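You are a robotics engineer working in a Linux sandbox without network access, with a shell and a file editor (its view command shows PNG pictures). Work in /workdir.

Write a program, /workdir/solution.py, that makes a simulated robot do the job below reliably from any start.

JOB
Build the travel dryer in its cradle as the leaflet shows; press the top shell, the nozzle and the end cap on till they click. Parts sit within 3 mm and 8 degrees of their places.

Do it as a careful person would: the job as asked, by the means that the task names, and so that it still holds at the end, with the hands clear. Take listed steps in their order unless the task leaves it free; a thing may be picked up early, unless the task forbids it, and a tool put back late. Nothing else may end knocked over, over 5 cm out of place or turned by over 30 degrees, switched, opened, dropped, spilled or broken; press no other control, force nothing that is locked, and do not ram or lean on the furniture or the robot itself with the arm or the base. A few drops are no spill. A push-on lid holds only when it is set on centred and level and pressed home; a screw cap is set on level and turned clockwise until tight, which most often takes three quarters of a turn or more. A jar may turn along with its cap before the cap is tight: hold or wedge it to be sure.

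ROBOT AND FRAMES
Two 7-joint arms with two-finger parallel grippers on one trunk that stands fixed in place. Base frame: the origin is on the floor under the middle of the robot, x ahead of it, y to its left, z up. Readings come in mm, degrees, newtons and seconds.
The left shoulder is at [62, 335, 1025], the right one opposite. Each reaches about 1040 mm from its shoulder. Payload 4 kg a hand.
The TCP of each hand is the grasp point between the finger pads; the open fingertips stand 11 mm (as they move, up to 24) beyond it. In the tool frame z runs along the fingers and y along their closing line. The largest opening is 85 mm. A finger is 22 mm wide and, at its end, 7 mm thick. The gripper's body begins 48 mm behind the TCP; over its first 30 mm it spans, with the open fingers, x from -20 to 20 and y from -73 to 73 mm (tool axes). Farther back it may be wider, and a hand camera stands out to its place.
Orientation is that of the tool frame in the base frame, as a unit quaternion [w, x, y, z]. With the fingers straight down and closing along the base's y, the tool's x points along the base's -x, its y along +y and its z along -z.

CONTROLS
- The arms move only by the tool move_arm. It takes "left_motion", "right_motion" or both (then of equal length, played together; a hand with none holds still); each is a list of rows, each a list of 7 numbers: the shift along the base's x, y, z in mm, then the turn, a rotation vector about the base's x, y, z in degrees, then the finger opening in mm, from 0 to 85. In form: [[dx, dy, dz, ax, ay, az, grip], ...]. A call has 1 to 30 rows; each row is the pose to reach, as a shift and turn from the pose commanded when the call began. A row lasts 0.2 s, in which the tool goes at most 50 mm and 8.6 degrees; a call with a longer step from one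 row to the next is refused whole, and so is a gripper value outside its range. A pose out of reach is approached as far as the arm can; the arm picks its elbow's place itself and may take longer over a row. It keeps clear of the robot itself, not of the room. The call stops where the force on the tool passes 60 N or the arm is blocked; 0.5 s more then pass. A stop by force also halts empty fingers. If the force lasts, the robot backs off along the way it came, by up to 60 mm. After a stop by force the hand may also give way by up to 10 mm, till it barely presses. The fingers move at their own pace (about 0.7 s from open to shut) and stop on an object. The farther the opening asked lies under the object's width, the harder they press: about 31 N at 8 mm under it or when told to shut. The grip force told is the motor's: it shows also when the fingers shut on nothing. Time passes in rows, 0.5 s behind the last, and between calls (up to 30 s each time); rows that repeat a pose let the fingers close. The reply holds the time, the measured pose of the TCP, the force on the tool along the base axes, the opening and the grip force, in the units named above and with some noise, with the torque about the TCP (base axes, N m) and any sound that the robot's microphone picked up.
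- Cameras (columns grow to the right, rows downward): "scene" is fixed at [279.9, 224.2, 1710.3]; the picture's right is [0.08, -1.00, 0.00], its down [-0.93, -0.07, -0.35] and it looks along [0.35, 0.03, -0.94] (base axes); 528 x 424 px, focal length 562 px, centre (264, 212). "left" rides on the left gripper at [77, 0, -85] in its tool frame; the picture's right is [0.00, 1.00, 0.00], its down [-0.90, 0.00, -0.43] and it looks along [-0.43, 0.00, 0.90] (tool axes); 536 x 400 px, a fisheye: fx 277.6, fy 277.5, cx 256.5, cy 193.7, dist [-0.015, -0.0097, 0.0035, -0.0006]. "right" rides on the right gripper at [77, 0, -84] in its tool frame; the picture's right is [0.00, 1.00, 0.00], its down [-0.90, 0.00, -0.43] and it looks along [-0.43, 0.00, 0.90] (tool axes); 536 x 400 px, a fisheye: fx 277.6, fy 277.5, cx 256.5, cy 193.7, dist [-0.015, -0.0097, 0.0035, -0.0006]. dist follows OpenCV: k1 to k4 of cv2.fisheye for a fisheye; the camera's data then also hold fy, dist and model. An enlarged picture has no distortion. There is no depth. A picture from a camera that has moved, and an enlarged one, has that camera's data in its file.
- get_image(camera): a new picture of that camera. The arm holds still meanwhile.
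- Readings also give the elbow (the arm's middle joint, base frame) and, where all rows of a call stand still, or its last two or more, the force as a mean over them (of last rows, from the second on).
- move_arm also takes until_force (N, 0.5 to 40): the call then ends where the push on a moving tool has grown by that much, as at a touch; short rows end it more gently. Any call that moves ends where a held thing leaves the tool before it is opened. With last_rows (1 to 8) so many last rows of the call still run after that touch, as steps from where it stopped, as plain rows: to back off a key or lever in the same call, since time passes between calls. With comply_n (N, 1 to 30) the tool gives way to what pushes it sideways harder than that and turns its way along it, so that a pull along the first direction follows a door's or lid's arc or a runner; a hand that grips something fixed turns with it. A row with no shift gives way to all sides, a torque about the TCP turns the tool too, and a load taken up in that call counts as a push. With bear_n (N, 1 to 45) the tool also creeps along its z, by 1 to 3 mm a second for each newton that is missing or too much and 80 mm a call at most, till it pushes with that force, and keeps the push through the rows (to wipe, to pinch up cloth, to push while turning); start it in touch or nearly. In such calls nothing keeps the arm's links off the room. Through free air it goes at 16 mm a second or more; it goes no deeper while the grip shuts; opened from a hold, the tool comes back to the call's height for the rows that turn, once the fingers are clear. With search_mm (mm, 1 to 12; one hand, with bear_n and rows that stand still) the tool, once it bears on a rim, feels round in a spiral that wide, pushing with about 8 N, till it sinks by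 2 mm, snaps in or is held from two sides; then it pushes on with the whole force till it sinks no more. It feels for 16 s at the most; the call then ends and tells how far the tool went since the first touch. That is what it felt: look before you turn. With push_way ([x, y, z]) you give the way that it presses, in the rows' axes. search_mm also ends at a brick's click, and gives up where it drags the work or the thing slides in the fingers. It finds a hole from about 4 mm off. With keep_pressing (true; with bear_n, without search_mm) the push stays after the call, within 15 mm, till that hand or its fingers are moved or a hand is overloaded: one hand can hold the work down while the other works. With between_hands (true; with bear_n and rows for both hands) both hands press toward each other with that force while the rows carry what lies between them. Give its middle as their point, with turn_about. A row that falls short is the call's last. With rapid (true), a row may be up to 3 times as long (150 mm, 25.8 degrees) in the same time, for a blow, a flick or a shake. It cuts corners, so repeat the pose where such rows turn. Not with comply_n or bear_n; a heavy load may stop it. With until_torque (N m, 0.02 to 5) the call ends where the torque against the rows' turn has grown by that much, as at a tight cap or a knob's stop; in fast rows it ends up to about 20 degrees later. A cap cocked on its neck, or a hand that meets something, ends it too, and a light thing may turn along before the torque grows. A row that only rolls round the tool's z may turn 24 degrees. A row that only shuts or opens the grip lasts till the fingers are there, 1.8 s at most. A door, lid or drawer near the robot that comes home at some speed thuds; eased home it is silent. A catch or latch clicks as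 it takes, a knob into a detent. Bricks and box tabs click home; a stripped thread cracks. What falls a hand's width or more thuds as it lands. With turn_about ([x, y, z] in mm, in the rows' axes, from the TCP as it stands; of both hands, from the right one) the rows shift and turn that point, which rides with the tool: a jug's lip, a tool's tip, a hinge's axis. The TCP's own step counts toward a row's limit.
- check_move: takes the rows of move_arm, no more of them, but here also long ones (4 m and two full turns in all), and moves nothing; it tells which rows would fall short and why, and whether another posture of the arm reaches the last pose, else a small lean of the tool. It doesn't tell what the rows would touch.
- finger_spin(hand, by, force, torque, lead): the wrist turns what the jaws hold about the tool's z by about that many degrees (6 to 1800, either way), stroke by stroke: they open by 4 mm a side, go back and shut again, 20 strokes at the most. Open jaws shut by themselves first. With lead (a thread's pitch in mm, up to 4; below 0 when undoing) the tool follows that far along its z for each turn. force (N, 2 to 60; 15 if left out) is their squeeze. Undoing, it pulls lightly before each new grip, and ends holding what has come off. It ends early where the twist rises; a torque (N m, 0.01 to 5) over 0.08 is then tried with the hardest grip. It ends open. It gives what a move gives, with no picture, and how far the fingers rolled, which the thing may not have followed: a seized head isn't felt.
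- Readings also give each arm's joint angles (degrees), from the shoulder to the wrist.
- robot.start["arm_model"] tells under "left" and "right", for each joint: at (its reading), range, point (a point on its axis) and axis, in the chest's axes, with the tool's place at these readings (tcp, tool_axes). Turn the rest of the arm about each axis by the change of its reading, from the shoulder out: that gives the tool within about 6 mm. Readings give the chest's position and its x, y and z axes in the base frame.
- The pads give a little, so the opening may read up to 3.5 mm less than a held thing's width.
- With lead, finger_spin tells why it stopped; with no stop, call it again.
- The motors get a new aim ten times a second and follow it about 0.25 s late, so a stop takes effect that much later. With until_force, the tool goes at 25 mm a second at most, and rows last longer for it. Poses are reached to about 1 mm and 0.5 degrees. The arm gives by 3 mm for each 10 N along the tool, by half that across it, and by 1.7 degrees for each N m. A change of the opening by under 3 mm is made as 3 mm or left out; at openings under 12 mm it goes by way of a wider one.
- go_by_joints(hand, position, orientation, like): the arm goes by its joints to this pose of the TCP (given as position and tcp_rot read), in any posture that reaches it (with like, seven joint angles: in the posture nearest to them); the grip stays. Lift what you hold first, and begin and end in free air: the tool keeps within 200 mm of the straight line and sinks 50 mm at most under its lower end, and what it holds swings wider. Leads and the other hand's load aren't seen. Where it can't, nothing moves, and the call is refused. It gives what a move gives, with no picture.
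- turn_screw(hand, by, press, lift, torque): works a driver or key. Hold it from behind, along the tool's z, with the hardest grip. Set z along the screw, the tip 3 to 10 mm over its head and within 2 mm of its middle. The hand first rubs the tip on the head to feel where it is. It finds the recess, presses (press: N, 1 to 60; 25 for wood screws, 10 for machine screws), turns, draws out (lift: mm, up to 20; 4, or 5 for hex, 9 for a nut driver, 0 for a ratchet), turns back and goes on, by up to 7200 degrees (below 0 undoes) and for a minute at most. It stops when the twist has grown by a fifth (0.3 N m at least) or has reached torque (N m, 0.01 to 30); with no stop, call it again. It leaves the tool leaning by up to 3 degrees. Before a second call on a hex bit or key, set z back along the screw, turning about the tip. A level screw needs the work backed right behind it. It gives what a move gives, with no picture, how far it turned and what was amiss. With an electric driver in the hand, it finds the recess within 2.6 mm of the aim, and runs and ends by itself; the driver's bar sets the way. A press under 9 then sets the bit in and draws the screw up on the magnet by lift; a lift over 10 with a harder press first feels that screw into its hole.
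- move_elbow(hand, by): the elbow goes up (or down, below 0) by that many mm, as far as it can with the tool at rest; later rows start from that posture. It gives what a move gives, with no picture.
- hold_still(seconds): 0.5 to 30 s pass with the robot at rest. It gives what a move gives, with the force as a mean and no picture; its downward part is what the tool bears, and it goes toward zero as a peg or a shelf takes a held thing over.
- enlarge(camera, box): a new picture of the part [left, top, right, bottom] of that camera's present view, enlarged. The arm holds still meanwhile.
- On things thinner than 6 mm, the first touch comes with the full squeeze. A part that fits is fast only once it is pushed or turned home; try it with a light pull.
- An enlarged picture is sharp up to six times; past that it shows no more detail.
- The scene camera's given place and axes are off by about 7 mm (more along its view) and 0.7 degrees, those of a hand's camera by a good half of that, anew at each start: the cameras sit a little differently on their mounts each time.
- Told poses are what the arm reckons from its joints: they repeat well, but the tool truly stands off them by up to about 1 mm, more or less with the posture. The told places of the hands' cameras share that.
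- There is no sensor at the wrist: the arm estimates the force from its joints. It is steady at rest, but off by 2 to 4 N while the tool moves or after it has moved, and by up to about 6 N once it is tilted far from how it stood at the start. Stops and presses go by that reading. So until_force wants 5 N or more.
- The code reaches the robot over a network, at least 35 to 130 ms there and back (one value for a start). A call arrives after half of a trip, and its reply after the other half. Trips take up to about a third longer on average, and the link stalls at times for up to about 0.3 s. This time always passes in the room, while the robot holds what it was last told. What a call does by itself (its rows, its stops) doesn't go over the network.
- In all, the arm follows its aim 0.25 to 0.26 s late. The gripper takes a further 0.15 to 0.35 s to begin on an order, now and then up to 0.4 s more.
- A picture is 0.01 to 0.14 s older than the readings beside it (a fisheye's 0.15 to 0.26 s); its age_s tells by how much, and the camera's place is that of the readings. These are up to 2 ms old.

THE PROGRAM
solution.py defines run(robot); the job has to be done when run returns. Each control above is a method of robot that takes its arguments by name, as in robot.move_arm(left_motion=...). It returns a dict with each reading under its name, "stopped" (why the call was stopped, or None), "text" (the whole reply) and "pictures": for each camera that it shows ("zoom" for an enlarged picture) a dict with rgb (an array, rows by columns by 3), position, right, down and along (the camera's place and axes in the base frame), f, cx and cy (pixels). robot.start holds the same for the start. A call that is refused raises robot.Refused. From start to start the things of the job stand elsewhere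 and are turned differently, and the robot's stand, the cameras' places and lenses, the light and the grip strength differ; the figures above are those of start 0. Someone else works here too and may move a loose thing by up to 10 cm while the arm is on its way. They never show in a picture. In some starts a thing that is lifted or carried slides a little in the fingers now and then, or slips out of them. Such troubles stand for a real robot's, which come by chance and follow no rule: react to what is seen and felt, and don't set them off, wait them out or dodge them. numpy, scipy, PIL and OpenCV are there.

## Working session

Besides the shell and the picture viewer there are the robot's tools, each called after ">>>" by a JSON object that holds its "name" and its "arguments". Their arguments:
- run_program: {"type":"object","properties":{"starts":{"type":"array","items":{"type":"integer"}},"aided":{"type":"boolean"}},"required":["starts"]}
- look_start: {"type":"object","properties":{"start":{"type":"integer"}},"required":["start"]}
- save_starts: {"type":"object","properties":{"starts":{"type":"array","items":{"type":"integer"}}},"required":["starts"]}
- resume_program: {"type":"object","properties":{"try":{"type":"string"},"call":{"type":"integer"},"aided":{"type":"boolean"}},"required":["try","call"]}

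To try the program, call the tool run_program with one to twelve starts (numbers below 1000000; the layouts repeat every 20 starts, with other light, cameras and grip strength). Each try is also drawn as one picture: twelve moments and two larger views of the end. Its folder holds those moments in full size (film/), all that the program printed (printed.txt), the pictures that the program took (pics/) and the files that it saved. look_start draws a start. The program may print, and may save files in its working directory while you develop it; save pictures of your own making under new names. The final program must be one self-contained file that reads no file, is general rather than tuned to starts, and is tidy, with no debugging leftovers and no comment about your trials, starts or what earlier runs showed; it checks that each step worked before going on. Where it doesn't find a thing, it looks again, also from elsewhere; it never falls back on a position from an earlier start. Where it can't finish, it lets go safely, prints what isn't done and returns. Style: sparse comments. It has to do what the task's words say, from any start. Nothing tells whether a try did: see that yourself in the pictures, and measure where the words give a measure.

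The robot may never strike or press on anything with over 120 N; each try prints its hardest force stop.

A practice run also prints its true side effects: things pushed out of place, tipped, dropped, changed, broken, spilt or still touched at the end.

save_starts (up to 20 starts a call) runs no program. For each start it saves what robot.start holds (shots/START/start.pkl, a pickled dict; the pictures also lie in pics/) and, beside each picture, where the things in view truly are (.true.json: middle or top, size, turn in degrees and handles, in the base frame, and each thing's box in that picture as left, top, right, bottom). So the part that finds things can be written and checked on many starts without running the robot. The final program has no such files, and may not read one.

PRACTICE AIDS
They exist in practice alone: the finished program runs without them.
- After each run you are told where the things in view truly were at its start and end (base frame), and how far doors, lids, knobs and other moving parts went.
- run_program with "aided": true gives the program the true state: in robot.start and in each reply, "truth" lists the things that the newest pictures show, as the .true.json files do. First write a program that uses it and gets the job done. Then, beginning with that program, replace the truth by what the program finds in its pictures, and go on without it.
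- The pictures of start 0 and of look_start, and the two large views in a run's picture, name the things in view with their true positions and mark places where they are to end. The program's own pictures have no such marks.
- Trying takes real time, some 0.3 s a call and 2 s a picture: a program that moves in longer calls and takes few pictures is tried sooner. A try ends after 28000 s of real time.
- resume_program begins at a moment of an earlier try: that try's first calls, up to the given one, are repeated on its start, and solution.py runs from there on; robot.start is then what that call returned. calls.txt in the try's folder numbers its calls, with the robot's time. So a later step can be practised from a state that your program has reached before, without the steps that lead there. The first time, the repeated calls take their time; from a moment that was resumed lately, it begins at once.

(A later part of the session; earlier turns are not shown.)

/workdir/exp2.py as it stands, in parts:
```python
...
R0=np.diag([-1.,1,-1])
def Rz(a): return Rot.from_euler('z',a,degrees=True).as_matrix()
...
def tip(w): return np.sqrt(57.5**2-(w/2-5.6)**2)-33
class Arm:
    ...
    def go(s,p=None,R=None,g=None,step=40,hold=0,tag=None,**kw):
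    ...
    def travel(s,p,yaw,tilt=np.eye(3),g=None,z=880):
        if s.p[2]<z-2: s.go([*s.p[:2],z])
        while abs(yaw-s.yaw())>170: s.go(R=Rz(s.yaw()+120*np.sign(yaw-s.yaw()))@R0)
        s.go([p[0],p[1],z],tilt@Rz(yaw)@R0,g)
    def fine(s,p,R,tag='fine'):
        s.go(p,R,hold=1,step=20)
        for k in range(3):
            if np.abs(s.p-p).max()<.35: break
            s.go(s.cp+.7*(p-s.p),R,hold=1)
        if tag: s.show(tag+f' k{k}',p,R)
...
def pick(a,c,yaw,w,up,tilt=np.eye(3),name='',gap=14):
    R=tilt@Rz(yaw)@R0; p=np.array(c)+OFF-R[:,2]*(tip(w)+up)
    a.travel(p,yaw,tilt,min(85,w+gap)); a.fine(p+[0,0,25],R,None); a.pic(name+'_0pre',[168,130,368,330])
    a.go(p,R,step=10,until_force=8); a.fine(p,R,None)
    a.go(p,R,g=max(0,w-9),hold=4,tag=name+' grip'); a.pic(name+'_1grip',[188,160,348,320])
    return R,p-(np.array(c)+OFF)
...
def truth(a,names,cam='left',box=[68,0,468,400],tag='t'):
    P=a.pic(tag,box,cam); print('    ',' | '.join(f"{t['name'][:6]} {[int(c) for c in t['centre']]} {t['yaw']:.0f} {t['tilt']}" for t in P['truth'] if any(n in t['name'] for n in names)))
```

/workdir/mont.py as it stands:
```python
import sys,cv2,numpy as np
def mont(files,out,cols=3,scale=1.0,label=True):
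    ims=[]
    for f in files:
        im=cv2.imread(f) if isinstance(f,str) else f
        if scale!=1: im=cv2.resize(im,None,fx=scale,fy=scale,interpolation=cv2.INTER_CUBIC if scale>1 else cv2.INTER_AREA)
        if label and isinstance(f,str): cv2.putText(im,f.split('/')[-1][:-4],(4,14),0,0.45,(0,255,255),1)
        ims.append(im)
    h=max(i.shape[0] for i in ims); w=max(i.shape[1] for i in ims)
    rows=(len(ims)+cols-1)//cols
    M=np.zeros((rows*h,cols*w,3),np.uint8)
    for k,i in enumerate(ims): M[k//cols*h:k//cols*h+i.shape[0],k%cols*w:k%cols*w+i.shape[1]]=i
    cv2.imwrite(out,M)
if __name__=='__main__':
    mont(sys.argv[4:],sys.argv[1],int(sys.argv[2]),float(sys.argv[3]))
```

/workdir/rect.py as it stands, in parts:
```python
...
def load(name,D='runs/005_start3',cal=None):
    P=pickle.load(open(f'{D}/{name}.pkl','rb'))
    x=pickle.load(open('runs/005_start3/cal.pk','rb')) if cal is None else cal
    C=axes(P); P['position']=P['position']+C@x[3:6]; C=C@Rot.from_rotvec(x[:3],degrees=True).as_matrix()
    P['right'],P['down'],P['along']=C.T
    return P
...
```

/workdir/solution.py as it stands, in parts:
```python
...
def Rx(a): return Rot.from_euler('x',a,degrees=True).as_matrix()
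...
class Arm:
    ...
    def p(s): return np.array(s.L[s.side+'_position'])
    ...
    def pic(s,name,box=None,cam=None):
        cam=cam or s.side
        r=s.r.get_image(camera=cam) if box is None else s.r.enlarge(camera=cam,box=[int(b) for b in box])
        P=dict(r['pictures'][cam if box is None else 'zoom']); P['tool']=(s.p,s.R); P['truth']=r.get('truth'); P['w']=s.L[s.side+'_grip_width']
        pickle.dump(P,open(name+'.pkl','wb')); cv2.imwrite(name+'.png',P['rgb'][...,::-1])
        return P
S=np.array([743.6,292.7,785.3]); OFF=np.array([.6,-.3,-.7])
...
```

>>> {"name": "resume_program", "arguments": {"try": "011_start3", "call": 185, "aided": true}}

```text
start 3: the program ran to its end; ended at 318 s after 90 calls; force stops 0; side effects: td nozzle is still touched; picture: runs/017_start3/film.png
truly, at the start (base frame, mm): heater middle [765.0, 425.0, 760.0], turned 152.0 degrees; fan motor middle [830.0, 521.0, 760.0], turned -130.0 degrees; mouth grille middle [682.0, 420.0, 761.0], turned 0.0 degrees; intake screen middle [682.0, 500.0, 764.0], turned 0.0 degrees; cold shot button middle [623.0, 182.0, 750.0], turned -84.0 degrees; switch block middle [568.0, 179.0, 750.0], turned 60.0 degrees; capacitor middle [593.0, 11.0, 750.0], turned -13.0 degrees; cord inlet middle [561.0, 288.0, 750.0], turned 100.0 degrees; top shell middle [730.0, 98.0, 763.0], turned -90.0 degrees; slim nozzle middle [596.0, 410.0, 766.0], turned 90.0 degrees; end cap middle [595.0, 511.0, 769.0], turned 180.0 degrees; bottom shell middle [690.0, 293.0, 771.0], turned -90.0 degrees; filter cap middle [728.0, -188.0, 884.0], turned -25.0 degrees; lint basket middle [728.0, -188.0, 883.0], turned -90.0 degrees
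truly, at the end (base frame, mm): fan motor middle [830.0, 521.0, 760.0], turned -130.0 degrees; cold shot button middle [700.0, 301.0, 785.0], turned -90.0 degrees; top shell middle [690.0, 294.0, 801.0], turned -90.0 degrees; slim nozzle middle [747.0, 191.0, 785.0], turned 141.0 degrees; end cap middle [595.0, 511.0, 769.0], turned 180.0 degrees; bottom shell middle [690.0, 293.0, 771.0], turned -90.0 degrees; travel dryer leaflet middle [939.0, 255.0, 873.0], turned -91.0 degrees; new fan middle [668.0, -53.0, 752.0], turned -90.0 degrees; blow-dryer body middle [750.0, -142.0, 813.0], turned -25.0 degrees; lint basket middle [728.0, -188.0, 883.0], turned -90.0 degrees; filter cap middle [728.0, -188.0, 884.0], turned -25.0 degrees; dryer repair leaflet middle [935.0, -188.0, 873.0], turned -90.0 degrees
nozzle grip [597.  425.2 780.3] e[0.4 0.5 0.2] [ 0.2  0.3 -0.2] F [1.2, -1.2, 2.4] w 52.5 32.4
(0, 0) [-0.3,-13.0,0.2][1,0,1] [0.6,-9.9,0.4][-1,-1,2] [0.4,-8.3,0.5][2,-5,1] [0.7,-4.7,1.2][3,-6,1] [0.9,-3.7,1.1][4,-9,2]
(-2, 0) [-2.0,-13.3,0.0][1,-1,2] [-1.3,-12.3,0.6][0,-4,2] [-0.5,-9.6,1.4][4,-8,1]
(2, 0) [2.2,-13.3,0.0][0,-1,2] [1.3,-9.6,0.2][-2,-3,3] [1.7,-7.6,0.9][0,-5,3] [2.1,-6.1,1.1][0,-7,3]
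(0, -2) [-0.4,-12.8,-2.2][0,-2,1] [-0.2,-12.4,-1.7][0,-5,1] [0.1,-11.4,-0.7][2,-9,2]
(0, 2) [0.3,-12.9,2.0][0,-1,-1] [1.1,-9.5,1.7][1,-1,-1] [1.2,-8.3,2.1][2,-4,0] [1.4,-6.3,2.5][4,-7,0]
(0, -4) [0.1,-13.5,-3.6][2,-2,1] [-0.2,-12.1,-3.2][1,-6,2] [0.3,-11.6,-2.2][3,-10,2]
(0, 4) [0.3,-13.0,3.7][0,-1,2] [0.0,-12.6,3.5][1,-4,2] [0.8,-9.9,3.9][1,-6,2] [0.3,-8.6,4.2][2,-10,2]
(-4, 0) [-3.2,-13.7,-0.4][0,-2,2] [-3.4,-12.8,0.4][2,-4,2] [-2.4,-10.0,1.9][5,-8,3]
(4, 0) [4.1,-13.6,0.2][1,-2,2] [4.0,-13.4,-0.1][3,-6,2] [4.8,-12.5,0.6][4,-10,1]
     top sh [690, 294, 801] -90 0 | slim n [747, 191, 785] 140 90 | bottom [690, 293, 771] -90 0
```

```bash
cd /workdir; cat exp2.py > solution.py; cat >> solution.py <<'E'
def raw(a,d,r=(0,0,0),n=2,hold=1,g=None,**kw):
    g=a.g if g is None else g; a.g=g
    rows=[[*(np.r_[d,r]*k/n).tolist(),g] for k in list(range(1,n+1))+[n]*hold]
    a.L=a.r.move_arm(left_motion=rows,**kw); a.cp=a.p; a.cR=a.R
    t=[l[:60] for l in a.L['text'].split('\n') if not l.startswith(('left_','right_','clock','chest','left joints','right joints'))]
    print(np.round(d,1).tolist(),r[2],a.p,Rot.from_matrix(a.R@a.R0.T).as_rotvec(degrees=True).round(1),np.round(a.L['left_wrist_force']).astype(int).tolist(),a.L['left_wrist_torque'],*t)
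    return 'heard' in a.L['text']
def relieve(a,sg):
    for k in range(5):
        f=a.L['left_wrist_force'][1]*sg
        if f<2.5: break
        raw(a,[0,round(sg*max(2,.85*f),1),0],n=4)
def run(robot):
    a=Arm(robot,'left'); N=['shell','nozzle']
    name,c,w,yaw,end,sg='nozzle',[596,425,766],52,-270,-60.5-10,-1
    pick(a,c,yaw,w,-6,name=name)
    R=a.R0=Rz(yaw)@R0; p=S+[.7,end,tip(w)-6+.7]
    a.travel(p+[0,sg*22,0],yaw,z=860); a.fine(p+[0,sg*18,0],R,None)
    a.go(p+[0,sg*10,0],R,step=2); tot=0
    for k in range(14):
        f=-a.L['left_wrist_force'][1]; r=.6 if f>5 and tot<4.5 else 0; tot+=r
        if raw(a,[0,4 if f<27 else 0,0],(0,0,r)): break
        if k%3==2: truth(a,N)
    truth(a,N); relieve(a,sg); raw(a,[0,0,0],(0,0,-tot)); truth(a,N)
    for k in range(12):
        if raw(a,[0,-3,0]): break
    truth(a,N)
E
```

```text
(no output)
```

>>> {"name": "resume_program", "arguments": {"try": "011_start3", "call": 185, "aided": true}}

```text
start 3: the program ran to its end; ended at 263 s after 39 calls; force stops 0; side effects: td nozzle is still touched; picture: runs/018_start3/film.png
truly, at the start (base frame, mm): heater middle [765.0, 425.0, 760.0], turned 152.0 degrees; fan motor middle [830.0, 521.0, 760.0], turned -130.0 degrees; mouth grille middle [682.0, 420.0, 761.0], turned 0.0 degrees; intake screen middle [682.0, 500.0, 764.0], turned 0.0 degrees; cold shot button middle [623.0, 182.0, 750.0], turned -84.0 degrees; switch block middle [568.0, 179.0, 750.0], turned 60.0 degrees; capacitor middle [593.0, 11.0, 750.0], turned -13.0 degrees; cord inlet middle [561.0, 288.0, 750.0], turned 100.0 degrees; top shell middle [730.0, 98.0, 763.0], turned -90.0 degrees; slim nozzle middle [596.0, 410.0, 766.0], turned 90.0 degrees;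 end cap middle [595.0, 511.0, 769.0], turned 180.0 degrees; bottom shell middle [690.0, 293.0, 771.0], turned -90.0 degrees; filter cap middle [728.0, -188.0, 884.0], turned -25.0 degrees; lint basket middle [728.0, -188.0, 883.0], turned -90.0 degrees
truly, at the end (base frame, mm): fan motor middle [830.0, 521.0, 760.0], turned -130.0 degrees; cold shot button middle [700.0, 302.0, 785.0], turned -90.0 degrees; top shell middle [690.0, 293.0, 801.0], turned -90.0 degrees; slim nozzle middle [744.0, 195.0, 786.0], turned 32.0 degrees; end cap middle [595.0, 511.0, 769.0], turned 180.0 degrees; bottom shell middle [690.0, 293.0, 771.0], turned -90.0 degrees; travel dryer leaflet middle [939.0, 255.0, 873.0], turned -91.0 degrees; new fan middle [668.0, -53.0, 752.0], turned -90.0 degrees; blow-dryer body middle [750.0, -142.0, 813.0], turned -25.0 degrees; lint basket middle [728.0, -188.0, 883.0], turned -90.0 degrees; filter cap middle [728.0, -188.0, 884.0], turned -25.0 degrees; dryer repair leaflet middle [935.0, -188.0, 873.0], turned -90.0 degrees
nozzle grip [597.  425.  780.8] e[0.4 0.3 0.7] [-0.   0.2 -0.2] F [1.4, -0.5, 1.3] w 52.5 32.2
[0, 4, 0] 0 [744.9 214.2 801.9] [-0.2  0.2 -0.3] [-2, -4, 2] [-0.08, -0.36, -0.16]
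[0, 4, 0] 0 [745.4 216.  802.1] [-0.3 -0.  -0.3] [0, -6, 2] [-0.07, -0.4, -0.06]
[0, 4, 0] 0.6 [745.8 219.5 802.5] [-0.2 -0.2  0.4] [3, -8, 1] [-0.03, -0.23, -0.11]
     top sh [690, 295, 802] -89 1 | slim n [745, 204, 787] 20 90 | bottom [691, 294, 772] -89 1
[0, 4, 0] 0.6 [746.2 221.1 803. ] [-0.6 -0.2  0.6] [4, -11, 0] [0.04, -0.52, -0.17]
[0, 4, 0] 0.6 [746.7 222.5 803.7] [-0.6 -0.5  1.3] [4, -12, 1] [-0.09, -0.54, 0.03]
[0, 4, 0] 0.6 [747.2 223.9 804.4] [-1.1 -0.4  1.9] [7, -16, 3] [-0.05, -0.41, -0.01]
     top sh [690, 296, 803] -88 2 | slim n [747, 208, 790] -33 89 | bottom [691, 295, 773] -87 2
[0, 4, 0] 0.6 [747.5 226.7 804.7] [-1.  -0.5  2.6] [8, -16, 2] [-0.19, -0.29, 0.08] heard: snap
     top sh [690, 296, 803] -87 2 | slim n [748, 211, 790] -32 89 | bottom [691, 296, 773] -87 2
[0.0, -13.6, 0.0] 0 [746.7 225.4 803.1] [-0.1 -0.1  2.3] [5, -3, 1] [-0.13, -0.06, -0.39]
[0.0, -2.5, 0.0] 0 [746.1 224.3 802.5] [0.1 0.1 2.5] [4, -1, 0] [-0.11, 0.0, -0.33]
[0, 0, 0] -3.0 [744.2 222.7 801. ] [-0.1  0.4  0.2] [0, -4, 1] [0.12, 0.1, 0.23]
     top sh [689, 294, 802] -89 1 | slim n [744, 207, 786] 60 90 | bottom [690, 294, 772] -89 1
[0, -3, 0] 0 [744.1 221.4 800.7] [ 0.2  0.3 -0.3] [0, 1, 0] [-0.08, -0.08, -0.2]
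[0, -3, 0] 0 [744.3 219.9 801.2] [ 0.1  0.2 -0.3] [0, 4, 2] [-0.28, 0.12, -0.2]
[0, -3, 0] 0 [744.3 219.5 801. ] [ 0.2  0.1 -0.2] [-1, 6, 2] [-0.24, 0.08, -0.15]
[0, -3, 0] 0 [744.3 219.1 800.8] [0.5 0.2 0.2] [-1, 9, 2] [-0.2, 0.12, -0.08]
[0, -3, 0] 0 [745.  210.  801.4] [ 0.   0.  -0.2] [2, -1, 3] [0.11, 0.09, -0.18] heard: pop
     top sh [690, 293, 801] -90 0 | slim n [744, 195, 786] 32 90 | bottom [690, 293, 771] -90 0
```

```bash
cd /workdir; python3 - <<'E'
s=open('solution.py').read()
i=s.index('def run(robot)')
s=s[:i]+'''def look(a,tag,y,N):
    a.go(a.p+[0,0,60]); a.travel(S+[-55,y,75],-180,z=S[2]+75); truth(a,N); a.pic(tag,[206,110,306,210])
def run(robot):
    a=Arm(robot,'left'); N=['shell','nozzle','end cap']
    name,c,w,yaw,end,sg='nozzle',[596,425,766],52,-270,-60.5-10,-1
    pick(a,c,yaw,w,-6,name=name)
    R=a.R0=Rz(yaw)@R0; p=S+[.7,end,tip(w)-6+.7]
    a.travel(p+[0,sg*22,0],yaw,z=860); a.fine(p+[0,sg*18,0],R,None)
    a.go(p+[0,sg*10,0],R,step=2); tot=0
    for k in range(14):
        f=-a.L['left_wrist_force'][1]; r=.6 if f>5 and tot<4.5 else 0; tot+=r
        if raw(a,[0,4 if f<27 else 0,0],(0,0,r)): break
    truth(a,N); relieve(a,sg); raw(a,[0,0,0],g=66,hold=3); look(a,'gap1',-62,N)
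    a.travel(p+[0,-45,0],yaw,g=0,z=860); q=S+[0,-110.5-11-8,tip(0)-8]; a.fine(q,R,None)
    for k in range(14):
        raw(a,[0,4,0])
        if a.L['left_wrist_force'][1]<-24: break
    truth(a,N); relieve(a,sg); raw(a,[0,-8,0]); look(a,'gap2',-62,N)
    name,c,w,yaw,end,sg='end cap',[595,511,768.5],57,-90,62.5+11,1
    pick(a,c,yaw,w,-6,name=name)
    R=a.R0=Rz(yaw)@R0; p=S+[.7,end,tip(w)-6+.7]
    a.travel(p+[0,sg*22,0],yaw,z=860); a.fine(p+[0,sg*18,0],R,None)
    a.go(p+[0,sg*1,0],R,step=2)
    for k in range(14):
        f=a.L['left_wrist_force'][1]
        if raw(a,[0,-4 if f<27 else 0,0]): break
    truth(a,N); relieve(a,sg); raw(a,[0,0,0],g=71,hold=3); look(a,'gap3',62,N); look(a,'gap4',-62,N)
'''
open('solution.py','w').write(s)
E
```

```text
(no output)
```

>>> {"name": "resume_program", "arguments": {"try": "011_start3", "call": 185, "aided": true}}

```text
start 3: the program ran to its end; ended at 331 s after 94 calls; force stops 0; side effects: none; picture: runs/019_start3/film.png
truly, at the start (base frame, mm): heater middle [765.0, 425.0, 760.0], turned 152.0 degrees; fan motor middle [830.0, 521.0, 760.0], turned -130.0 degrees; mouth grille middle [682.0, 420.0, 761.0], turned 0.0 degrees; intake screen middle [682.0, 500.0, 764.0], turned 0.0 degrees; cold shot button middle [623.0, 182.0, 750.0], turned -84.0 degrees; switch block middle [568.0, 179.0, 750.0], turned 60.0 degrees; capacitor middle [593.0, 11.0, 750.0], turned -13.0 degrees; cord inlet middle [561.0, 288.0, 750.0], turned 100.0 degrees; top shell middle [730.0, 98.0, 763.0], turned -90.0 degrees; slim nozzle middle [596.0, 410.0, 766.0], turned 90.0 degrees; end cap middle [595.0, 511.0, 769.0], turned 180.0 degrees; bottom shell middle [690.0, 293.0, 771.0], turned -90.0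 degrees; filter cap middle [728.0, -188.0, 884.0], turned -25.0 degrees; lint basket middle [728.0, -188.0, 883.0], turned -90.0 degrees
truly, at the end (base frame, mm): fan motor middle [830.0, 521.0, 760.0], turned -130.0 degrees; top shell middle [690.0, 293.0, 801.0], turned -90.0 degrees; slim nozzle middle [743.0, 207.0, 786.0], turned -177.0 degrees; end cap middle [743.0, 370.0, 785.0], turned 112.0 degrees; bottom shell middle [690.0, 293.0, 771.0], turned -90.0 degrees; travel dryer leaflet middle [939.0, 255.0, 873.0], turned -91.0 degrees; new fan middle [668.0, -53.0, 752.0], turned -90.0 degrees; blow-dryer body middle [750.0, -142.0, 813.0], turned -25.0 degrees; lint basket middle [728.0, -188.0, 883.0], turned -90.0 degrees; filter cap middle [728.0, -188.0, 884.0], turned -25.0 degrees
.25, -0.02]
[0, 4, 0] 0 [743.7 170.9 801.5] [-0.1  0.1  0.4] [4, -6, 0] [0.17, 0.22, 0.01]
[0, 4, 0] 0 [743.5 172.4 802.4] [-0.3  0.2  0.3] [3, -9, 0] [0.02, 0.12, -0.12]
[0, 4, 0] 0 [743.6 172.7 803.5] [-0.6 -0.1  0.2] [7, -12, 1] [-0.08, 0.1, -0.15]
[0, 4, 0] 0 [744.2 173.3 804.1] [-0.9 -0.2 -0. ] [6, -16, 1] [-0.14, 0.04, -0.2]
[0, 4, 0] 0 [744.6 173.8 805.4] [-1.1 -0.5 -0.2] [9, -20, 1] [-0.24, 0.06, -0.21]
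[0, 4, 0] 0 [746.1 176.2 806.4] [-1.4 -0.7 -0.2] [12, -21, 3] [-0.26, 0.06, -0.19]
[0, 4, 0] 0 [746.3 176.7 806.8] [-1.5 -0.8 -0.5] [12, -25, 4] [-0.28, -0.02, -0.17]
     top sh [689, 296, 804] -87 3 | slim n [747, 213, 791] -20 90 | end ca [595, 511, 769] 180 90 | bottom [690, 296, 774] -87 3
[0.0, -21.0, 0.0] 0 [744.5 174.4 802.5] [0.  0.  0.4] [5, -6, 0] [0.05, 0.33, -0.12]
[0.0, -4.7, 0.0] 0 [743.7 173.3 800.7] [0.2 0.2 0.6] [3, -2, 0] [-0.01, 0.31, -0.12]
[0, -8, 0] 0 [743.5 165.6 801.6] [0.3 0.2 0.6] [0, 1, 0] [-0.01, -0.01, -0.1]
     top sh [690, 294, 801] -90 0 | slim n [743, 208, 786] -175 90 | end ca [595, 511, 769] 180 90 | bottom [690, 293, 771] -90 0
end cap grip [595.9 510.  781.2] e[ 0.3 -0.7 -0.3] [ 0.2 -0.1 -0. ] F [0.8, 0.0, 1.0] w 57.2 38.3
[0, -4, 0] 0 [744.1 365.7 799.1] [ 0.4 -0.1 -0. ] [0, 4, 0] [0.06, -0.01, -0.17]
[0, -4, 0] 0 [744.1 365.5 799.2] [ 0.6 -0.1 -0. ] [1, 8, 1] [0.06, -0.01, -0.24]
[0, -4, 0] 0 [744.1 365.4 799.4] [ 0.7 -0.1  0.1] [0, 12, 1] [0.08, -0.02, -0.32]
[0, -4, 0] 0 [744.1 365.3 799.6] [ 1.  -0.2  0.2] [1, 14, 1] [0.09, -0.02, -0.35]
[0, -4, 0] 0 [744.2 365.1 800. ] [ 1.3 -0.2  0.2] [1, 18, 1] [0.12, 0.02, -0.46]
[0, -4, 0] 0 [744.2 364.8 800.2] [ 1.5 -0.1  0.3] [0, 22, 2] [0.15, 0.0, -0.49]
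[0, -4, 0] 0 [744.2 364.7 800.3] [ 1.9 -0.1  0.3] [1, 25, 2] [0.22, 0.02, -0.56]
[0, -4, 0] 0 [744.3 364.  800.4] [ 1.9 -0.1  0.6] [1, 29, 2] [0.04, 0.07, -0.51] heard: snap
     top sh [690, 292, 801] -91 1 | slim n [743, 206, 786] 159 91 | end ca [743, 366, 788] -145 88 | bottom [690, 292, 771] -90 1
[0.0, 24.6, 0.0] 0 [744.5 364.7 799.4] [ 0.8 -0.2  0.4] [0, 6, 1] [0.05, -0.1, 0.08]
[0.0, 5.4, 0.0] 0 [744.3 365.  798.9] [ 0.2 -0.1  0.3] [0, 1, -1] [-0.02, -0.2, 0.25]
[0, 0, 0] 0 [744.3 365.1 799.8] [ 0.2 -0.1 -0.2] [0, 0, 0] [0.14, -0.07, -0.15] heard: pop
     top sh [690, 293, 801] -90 0 | slim n [743, 207, 786] -177 90 | end ca [743, 370, 785] 112 97 | bottom [690, 293, 771] -90 0
     top sh [690, 293, 801] -90 0 | slim n [743, 207, 786] -177 90 | end ca [743, 370, 785] 112 97 | bottom [690, 293, 771] -90 0
```

```bash
cd /workdir; head -20 runs/019_start3/printed.txt | cut -c1-200; python3 mont.py v/a.png 4 0.9 runs/019_start3/gap?.png
```

```text
nozzle grip [597.  424.5 780.5] e[ 0.4 -0.2  0.4] [0.2 0.  0.1] F [1.4, -1.4, 1.6] w 52.5 32.3
[0, 4, 0] 0 [745.1 214.4 801.2] [-0.2 -0.1 -0. ] [2, -6, 0] [0.18, -0.02, -0.01]
[0, 4, 0] 0.6 [746.5 216.9 803.4] [ 0.  -0.2  0.4] [4, -6, 0] [0.04, -0.06, -0.06]
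[0, 4, 0] 0.6 [746.1 219.6 802.4] [-0.4 -0.4  0.8] [5, -8, 1] [0.09, -0.01, -0.17]
[0, 4, 0] 0.6 [747.  220.9 803.3] [-0.4 -0.6  1.5] [7, -10, 2] [-0.12, 0.09, -0.13]
[0, 4, 0] 0.6 [747.2 222.4 804.4] [-0.6 -0.3  2.1] [9, -14, 2] [0.21, -0.05, -0.05]
[0, 4, 0] 0.6 [747.3 223.4 804.7] [-1.1 -0.6  2.2] [10, -16, 2] [0.07, -0.04, -0.1]
[0, 4, 0] 0.6 [747.4 226.9 804.9] [-0.9 -0.4  2.8] [9, -17, 3] [0.11, 0.0, 0.04] heard: snap
     top sh [690, 296, 803] -87 2 | slim n [748, 212, 791] -83 90 | end ca [595, 511, 769] 180 90 | bottom [691, 296, 773] -87 2
[0.0, -14.5, 0.0] 0 [746.6 224.5 802.6] [ 0.  -0.2  3. ] [6, -2, 1] [-0.11, 0.2, -0.36]
[0, 0, 0] 0 [746.6 224.4 802.5] [ 0.  -0.2  3. ] [2, 0, 2] [0.05, 0.1, -0.19]
     top sh [690, 294, 801] -90 0 | slim n [743, 207, 786] -177 90 | end ca [595, 511, 769] 180 90 | bottom [690, 293, 771] -90 0
[0, 4, 0] 0 [743.7 166.6 801.5] [0.2 0.2 0.6] [1, -1, 1] [0.06, 0.06, -0.02]
[0, 4, 0] 0 [743.7 170.5 801.4] [0.2 0.1 0.6] [2, -2, 0] [0.12, 0.25, -0.02]
[0, 4, 0] 0 [743.7 170.9 801.5] [-0.1  0.1  0.4] [4, -6, 0] [0.17, 0.22, 0.01]
[0, 4, 0] 0 [743.5 172.4 802.4] [-0.3  0.2  0.3] [3, -9, 0] [0.02, 0.12, -0.12]
[0, 4, 0] 0 [743.6 172.7 803.5] [-0.6 -0.1  0.2] [7, -12, 1] [-0.08, 0.1, -0.15]
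[0, 4, 0] 0 [744.2 173.3 804.1] [-0.9 -0.2 -0. ] [6, -16, 1] [-0.14, 0.04, -0.2]
[0, 4, 0] 0 [744.6 173.8 805.4] [-1.1 -0.5 -0.2] [9, -20, 1] [-0.24, 0.06, -0.21]
[0, 4, 0] 0 [746.1 176.2 806.4] [-1.4 -0.7 -0.2] [12, -21, 3] [-0.26, 0.06, -0.19]
```

View /workdir/v/a.png

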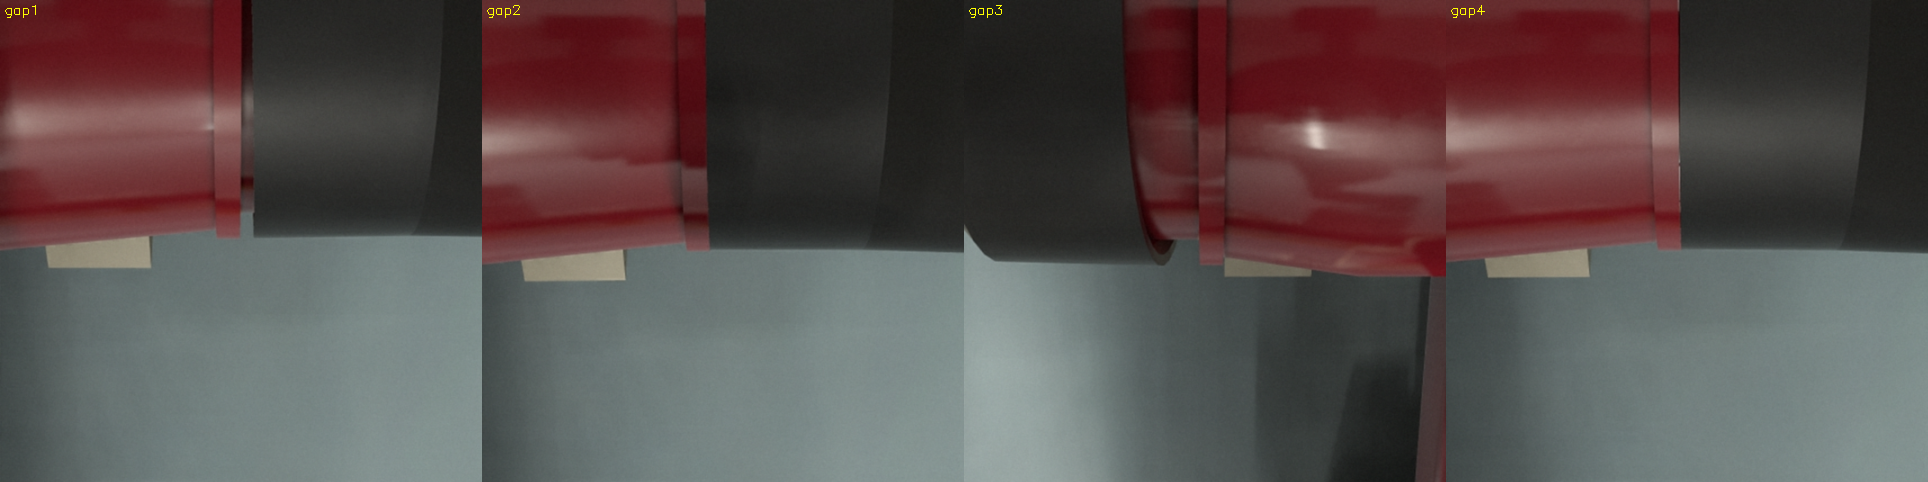

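```bash
cd /workdir; python3 - <<'E'
s=open('solution.py').read()
i=s.index('def raw(')
s=s[:i]+'''def raw(a,d,r=(0,0,0),n=2,hold=1,g=None,**kw):
    g=a.g if g is None else g; a.g=g
    rows=[[*(np.r_[d,r]*k/n).tolist(),g] for k in list(range(1,n+1))+[n]*hold]
    a.L=a.r.move_arm(left_motion=rows,**kw); a.cp=a.p; a.cR=a.R
    t=[l[7:] for l in a.L['text'].split('\\n') if l.startswith('heard')]
    print(f"{a.p[1]:.1f}/{a.L['left_wrist_force'][1]:.0f}/{a.L['left_wrist_torque'][0]:.2f}",*t,end=' ')
    return t
def relieve(a,sg):
    for k in range(5):
        f=a.L['left_wrist_force'][1]*sg
        if f<2.5: break
        raw(a,[0,round(sg*max(2,.85*f),1),0],n=4)
def run(robot):
    a=Arm(robot,'left'); N=['shell','nozzle','end cap']
    name,c,w,yaw,end,sg='end cap',[595,511,768.5],57,-90,62.5+11,1
    pick(a,c,yaw,w,-6,name=name)
    a.travel(S+[0,end+22,0],yaw,z=860)
    for pitch,dz,dx in [(-2,0,0),(-4,0,0),(0,0,0),(-2,-1,0),(-2,1,0),(2,0,0),(-3,0,1),(-3,0,-1)]:
        R=Rx(pitch)@Rz(yaw)@R0; p=S+[dx,end,dz]-R[:,2]*(tip(w)-6)
        a.fine(p+[0,sg*15,0],R,None); a.go(p+[0,sg*1,0],R,step=2); print((pitch,dz,dx),end=' ')
        for k in range(12):
            f=a.L['left_wrist_force'][1]
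            if raw(a,[0,-3 if f<27 else 0,0]): break
        print('|',end=' '); relieve(a,sg); print('open',end=' '); raw(a,[0,0,0],g=64,hold=3); print(); truth(a,['end cap']); raw(a,[0,0,0],g=48,hold=4)
        for k in range(8):
            if raw(a,[0,3,0]) or a.p[1]>p[1]+5: break
        print()
'''
open('solution.py','w').write(s)
E
```

```text
(no output)
```

>>> {"name": "resume_program", "arguments": {"try": "011_start3", "call": 185, "aided": true}}

```text
start 3: the program ran to its end; ended at 462 s after 190 calls; force stops 0; side effects: td upper is still touched; picture: runs/020_start3/film.png
truly, at the start (base frame, mm): heater middle [765.0, 425.0, 760.0], turned 152.0 degrees; fan motor middle [830.0, 521.0, 760.0], turned -130.0 degrees; mouth grille middle [682.0, 420.0, 761.0], turned 0.0 degrees; intake screen middle [682.0, 500.0, 764.0], turned 0.0 degrees; cold shot button middle [623.0, 182.0, 750.0], turned -84.0 degrees; switch block middle [568.0, 179.0, 750.0], turned 60.0 degrees; capacitor middle [593.0, 11.0, 750.0], turned -13.0 degrees; cord inlet middle [561.0, 288.0, 750.0], turned 100.0 degrees; top shell middle [730.0, 98.0, 763.0], turned -90.0 degrees; slim nozzle middle [596.0, 410.0, 766.0], turned 90.0 degrees; end cap middle [595.0, 511.0, 769.0], turned 180.0 degrees; bottom shell middle [690.0, 293.0, 771.0], turned -90.0 degrees; filter cap middle [728.0, -188.0, 884.0], turned -25.0 degrees; lint basket middle [728.0, -188.0, 883.0], turned -90.0 degrees
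truly, at the end (base frame, mm): heater middle [757.0, 281.0, 799.0], turned -85.0 degrees; fan motor middle [830.0, 521.0, 760.0], turned -130.0 degrees; intake screen middle [739.0, 354.0, 791.0], turned -81.0 degrees; cold shot button middle [708.0, 298.0, 796.0], turned -76.0 degrees; switch block middle [681.0, 291.0, 796.0], turned -76.0 degrees; capacitor middle [651.0, 291.0, 796.0], turned -76.0 degrees; cord inlet middle [628.0, 285.0, 796.0], turned -76.0 degrees; top shell middle [708.0, 301.0, 828.0], turned -74.0 degrees; slim nozzle middle [596.0, 410.0, 766.0], turned 90.0 degrees; end cap middle [738.0, 418.0, 751.0], turned 106.0 degrees; bottom shell middle [701.0, 287.0, 783.0], turned -76.0 degrees; travel dryer leaflet middle [939.0, 255.0, 873.0], turned -91.0 degrees; filter cap middle [728.0, -188.0, 884.0], turned -25.0 degrees; lint basket middle [728.0, -188.0, 883.0], turned -90.0 degrees; new fan middle [668.0, -53.0, 752.0], turned -90.0 degrees
end cap grip [596.1 511.4 782. ] e[0.5 0.7 0.5] [ 0.  -0.3 -0.3] F [0.8, 0.4, 0.5] w 57.2 31.7
(-2, 0, 0) 368.3/5/-0.07 367.9/7/0.13 367.7/10/0.14 366.9/12/0.16 366.6/16/0.20 366.5/18/0.21 365.3/19/0.39 snap | 366.2/4/0.23 367.3/0/0.02 open 367.5/-1/0.16 
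     end ca [743, 367, 786] -180 90
367.5/0/0.02 367.8/-3/0.00 368.4/-6/0.03 376.3/-0/0.06 pop 
(-4, 0, 0) 368.7/3/0.35 368.3/6/0.38 367.9/9/0.42 367.5/10/0.46 367.3/14/0.41 367.1/16/0.38 366.2/19/0.54 snap | 367.0/3/0.50 367.2/1/0.40 open 366.0/-1/0.26 
     end ca [743, 366, 786] 179 90
366.1/-1/0.19 367.2/-4/0.12 367.6/-6/0.07 367.8/-8/-0.01 378.4/1/-0.15 pop 
(0, 0, 0) 367.3/4/0.01 366.5/5/0.03 366.1/7/0.08 365.9/10/0.04 365.8/13/0.13 365.6/16/0.14 365.3/18/0.18 365.2/21/0.25 365.1/24/0.30 365.0/27/0.30 365.0/27/0.35 364.8/27/0.34 | 365.5/6/0.11 365.9/1/0.16 open 365.3/-1/0.08 
     end ca [743, 367, 785] 170 91
365.6/1/-0.01 366.5/-2/0.05 370.8/1/-0.25 374.1/-0/0.08 
(-2, -1, 0) 373.5/8/0.17 373.3/11/0.20 372.4/14/0.21 365.5/9/0.45 pop | 366.0/3/0.34 366.8/1/0.38 open 365.8/-1/0.16 
     end ca [744, 372, 777] 92 110
366.6/-1/0.36 366.7/-4/0.34 368.4/-5/0.21 369.2/-8/0.12 370.6/-9/0.18 372.3/-10/0.17 
(-2, 1, 0) 376.9/13/0.17 376.8/15/0.23 376.7/18/0.28 375.9/20/0.11 375.7/22/0.18 375.4/25/0.23 375.0/28/0.24 375.0/28/0.21 375.0/28/0.19 375.0/28/0.22 375.0/28/0.22 374.9/28/0.23 | 376.5/7/0.03 377.0/3/-0.03 379.1/0/-0.04 open 379.0/0/-0.12 
     end ca [738, 418, 751] 106 180
379.6/0/0.05 381.4/-1/-0.03 
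(2, 0, 0) 376.5/14/0.16 376.3/16/0.24 376.2/20/0.23 376.1/22/0.27 376.0/25/0.33 375.9/28/0.36 375.8/27/0.37 375.8/27/0.39 375.8/27/0.40 375.8/27/0.42 375.8/27/0.37 375.8/27/0.39 | 376.3/5/0.20 376.5/1/0.13 open 377.5/-0/0.04 
     end ca [738, 418, 751] 106 180
377.7/-1/0.23 377.7/-1/0.02 
(-3, 0, 1) 377.9/12/0.16 377.8/14/0.17 377.6/17/0.24 377.4/20/0.26 377.3/23/0.31 377.1/26/0.35 377.0/29/0.39 377.0/29/0.40 376.9/29/0.42 376.9/29/0.42 376.9/28/0.46 376.9/28/0.43 | 377.5/6/-0.01 377.9/1/-0.05 open 378.3/1/-0.12 
     end ca [738, 418, 751] 106 180
378.8/-0/0.17 379.6/-1/-0.02 
(-3, 0, -1) 378.0/11/0.03 377.5/14/0.09 377.4/16/0.11 377.3/19/0.14 377.3/22/0.23 377.2/25/0.23 377.1/28/0.29 377.1/28/0.29 377.1/28/0.29 377.1/28/0.31 377.1/28/0.28 377.4/28/0.27 | 378.1/5/-0.02 378.6/1/-0.12 open 378.7/2/-0.03 
     end ca [738, 418, 751] 106 180
383.7/6/0.01 387.9/4/0.39
```

```bash
cd /workdir; D=runs/005_start3; python3 mont.py v/a.png 5 0.72 $D/z19_button.png $D/z20_button.png $D/z19_switch.png $D/z21_switch.png $D/z19_inlet.png $D/z20_inlet.png $D/z21_inlet.png $D/z22_capa.png $D/z17_heater.png $D/z18_heater.png $D/z17_motor.png $D/z18_motor.png $D/z14_grille.png $D/z16_grille.png $D/z15_screen.png $D/z16_screen.png $D/z14_cap.png $D/z16_cap.png $D/z22_top.png $D/z24_top.png; ls runs/020_start3/pics | head; cat runs/020_start3/pics/$(ls runs/020_start3/pics | grep json | tail -1)
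```

```text
224_zoom.json
224_zoom.png
231_zoom.json
231_zoom.png
251_zoom.json
251_zoom.png
272_zoom.json
272_zoom.png
300_zoom.json
300_zoom.png
{"position": [738.2, 458.3, 872.7], "right": [0.9996, 0.0041, -0.0275], "down": [0.0166, -0.8818, 0.4714], "along": [-0.0223, -0.4717, -0.8815], "f": 209.6, "cx": 240.6, "cy": 252.4, "age_s": 0.24}
```

View /workdir/v/a.png

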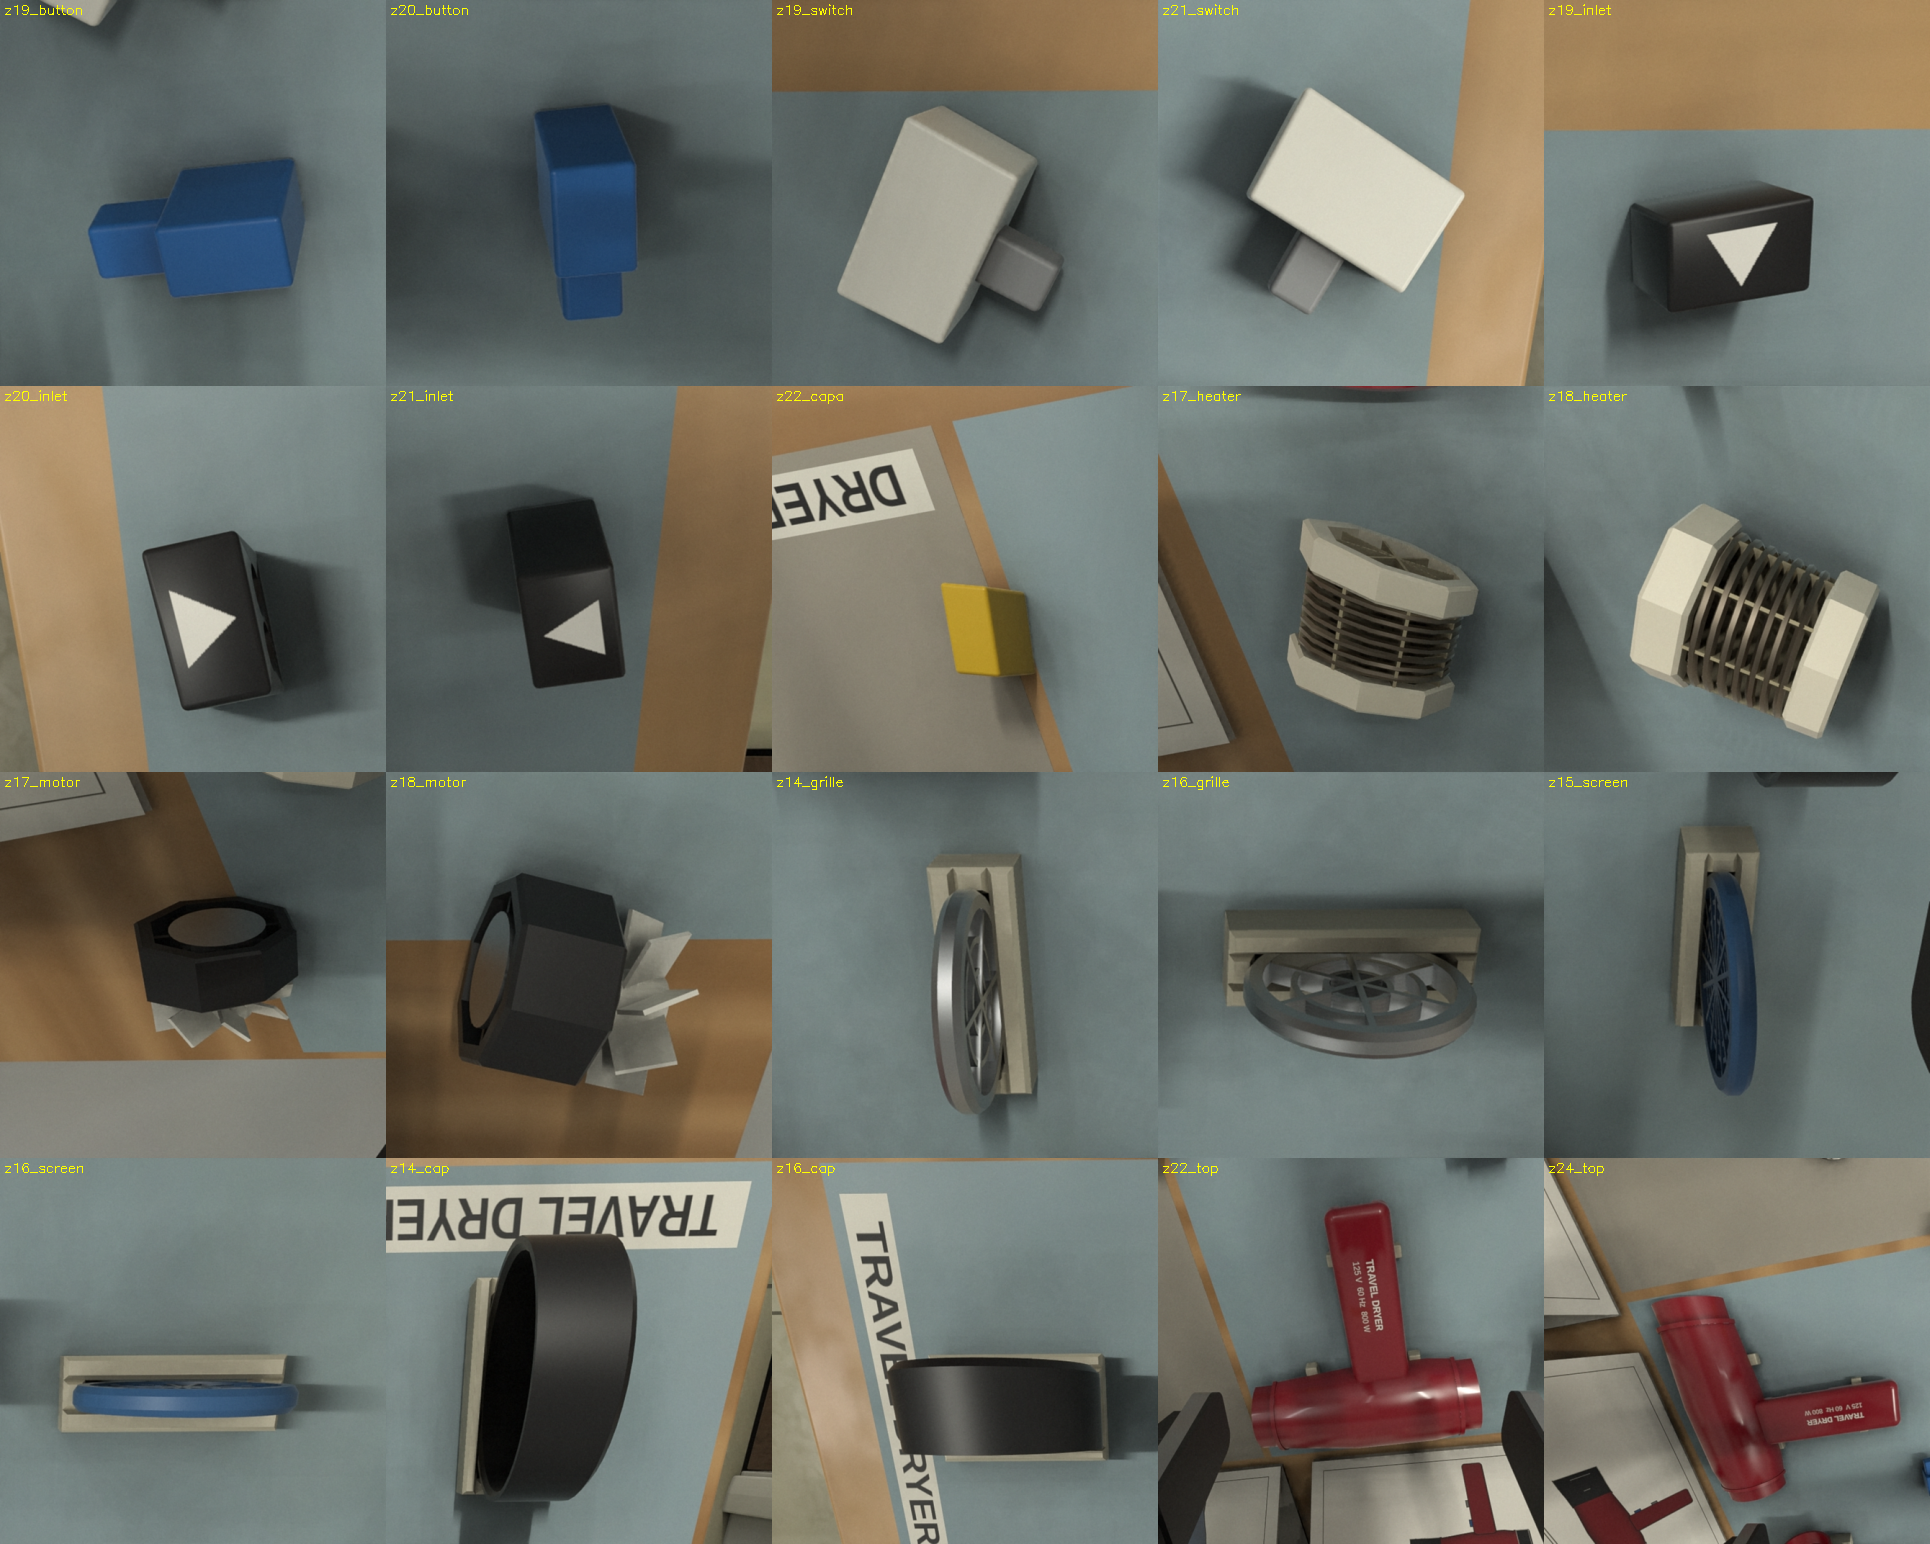

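```bash
cd /workdir; python3 - <<'E'
import pickle,json,glob,numpy as np
for n in range(20):
    s=pickle.load(open(f'shots/{n}/start.pkl','rb'))
    T={}
    for f in glob.glob(f'shots/{n}/pics/*.true.json'):
        j=json.load(open(f)); j=j if isinstance(j,list) else j.get('things',j)
        for t in j: T[t['name']]=t
    b=T.get('bottom shell'); o=np.array(b['centre'][:2])+[53,0] if b else np.zeros(2)
    f=lambda k:(np.array(T[k]['centre'][:2])-o).astype(int).tolist() if k in T else None
    print(n,np.round(s['left_position']).astype(int).tolist(),int(s['left_joint angles'][6]),np.round(s['right_position']).astype(int).tolist(),int(o[1]),*[str(f(k)).replace(' ','') for k in ['cold shot button','switch block','capacitor','cord inlet','heater','fan motor','top shell','new fan','blow-dryer body']])
print({k:(t.get('size')) for k,t in T.items()})
E
```

```text
0 [426, 446, 1100] -149 [376, -10, 1007] 0 [608,-9] [567,216] [568,270] [803,296] [750,412] [773,499] [713,110] [668,-53] [749,-142]
1 [449, 307, 1085] 143 [486, -540, 1037] 0 [615,-80] [559,145] [620,-14] [583,61] [756,403] [790,475] [730,48] None None
2 [494, 399, 1026] -157 [375, -34, 1026] 243 [-164,-272] [-173,-156] [-189,-9] [75,-8] [14,122] [82,239] [-12,-174] [-75,-346] None
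3 [429, 458, 1063] -155 [376, 4, 1085] 293 [-120,-111] [-175,-114] [-150,-282] [-182,-5] [22,132] [87,228] [-13,-195] None None
4 [530, 546, 1032] -137 [375, 37, 1079] 343 [-60,-88] [-166,-165] [-130,-227] [-184,-29] [38,139] [93,235] [-13,-195] [-75,-346] None
5 [339, 513, 1006] -142 [374, 43, 982] 0 [573,418] [604,254] [590,100] [565,197] [794,542] [784,610] [734,195] [668,47] [750,-42]
6 [417, 521, 1112] -144 [376, -7, 1087] 0 [562,160] [552,91] [604,107] [605,37] [776,420] [789,495] [730,98] None None
7 [424, 444, 1094] -150 [376, 0, 1015] 0 [543,254] [567,71] [577,281] [614,-78] [775,369] [752,445] [703,73] [668,-103] None
8 [474, 493, 1054] -145 [376, 23, 1075] 243 [68,57] [-56,165] [-203,-25] [-168,-244] [21,122] [33,244] [-37,-205] None None
9 [451, 436, 1100] -155 [498, -513, 1051] 0 [560,63] [566,343] [743,-5] [608,88] [787,416] [775,529] [730,98] None None
10 [419, 466, 1100] -151 [516, -466, 983] 0 [698,464] [554,259] [596,185] [584,-27] [784,428] [770,512] [723,79] None None
11 [414, 470, 1104] -151 [376, 13, 1056] 0 [608,114] [589,179] [572,332] [577,58] [791,440] [754,515] [733,107] [668,-53] None
12 [447, 416, 1105] -161 [504, -498, 1092] 0 [554,236] [578,84] [684,-3] [739,-22] [796,409] [760,506] [730,98] None None
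13 [482, 470, 1072] -147 [507, -492, 1017] 0 [564,286] [588,77] [569,196] [618,-59] [780,356] [772,461] [711,70] None None
14 [482, 518, 1058] -142 [376, 26, 1103] 293 [-190,-258] [-189,-62] [58,-15] [-143,-349] [4,146] [24,233] [-13,-191] None None
15 [494, 476, 1028] -140 [375, -28, 1092] 243 [-174,-86] [-175,-201] [-53,243] [-199,-138] [34,135] [51,215] [-28,-200] None None
16 [480, 409, 1073] -159 [376, 0, 1083] 293 [-139,-192] [-189,-119] [-180,-236] [52,-303] [33,139] [-41,249] [-13,-195] [-75,-346] None
17 [384, 496, 1112] -148 [374, 44, 1064] 0 [577,315] [569,230] [717,448] [558,94] [776,407] [748,513] [677,88] [668,-53] None
18 [486, 575, 1028] -134 [374, 38, 1028] 343 [63,45] [-144,-329] [-184,-35] [-176,-110] [46,122] [17,232] [-20,-204] [-75,-346] [7,-435]
19 [458, 512, 1098] -135 [458, -39, 1003] 0 [576,327] [580,52] [558,-28] [584,100] [763,409] [761,521] [706,79] [668,-53] [749,-142]
{'heater': [40.0, 40.0, 44.0], 'fan motor': [40.0, 40.0, 38.0], 'mouth grille': [42.0, 42.0, 5.0], 'intake screen': [47.0, 47.0, 5.0], 'cold shot button': [32.0, 13.0, 21.0], 'switch block': [32.0, 34.0, 21.0], 'capacitor': [22.0, 12.0, 21.0], 'cord inlet': [24.0, 16.0, 21.0], 'top shell': [148.0, 166.0, 30.0], 'slim nozzle': [52.0, 54.0, 50.0], 'end cap': [57.0, 57.0, 22.0], 'filter cap': [59.0, 59.0, 52.0], 'new fan': [39.0, 39.0, 24.0], 'blow-dryer body': [68.0, 170.0, 146.0]}
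```

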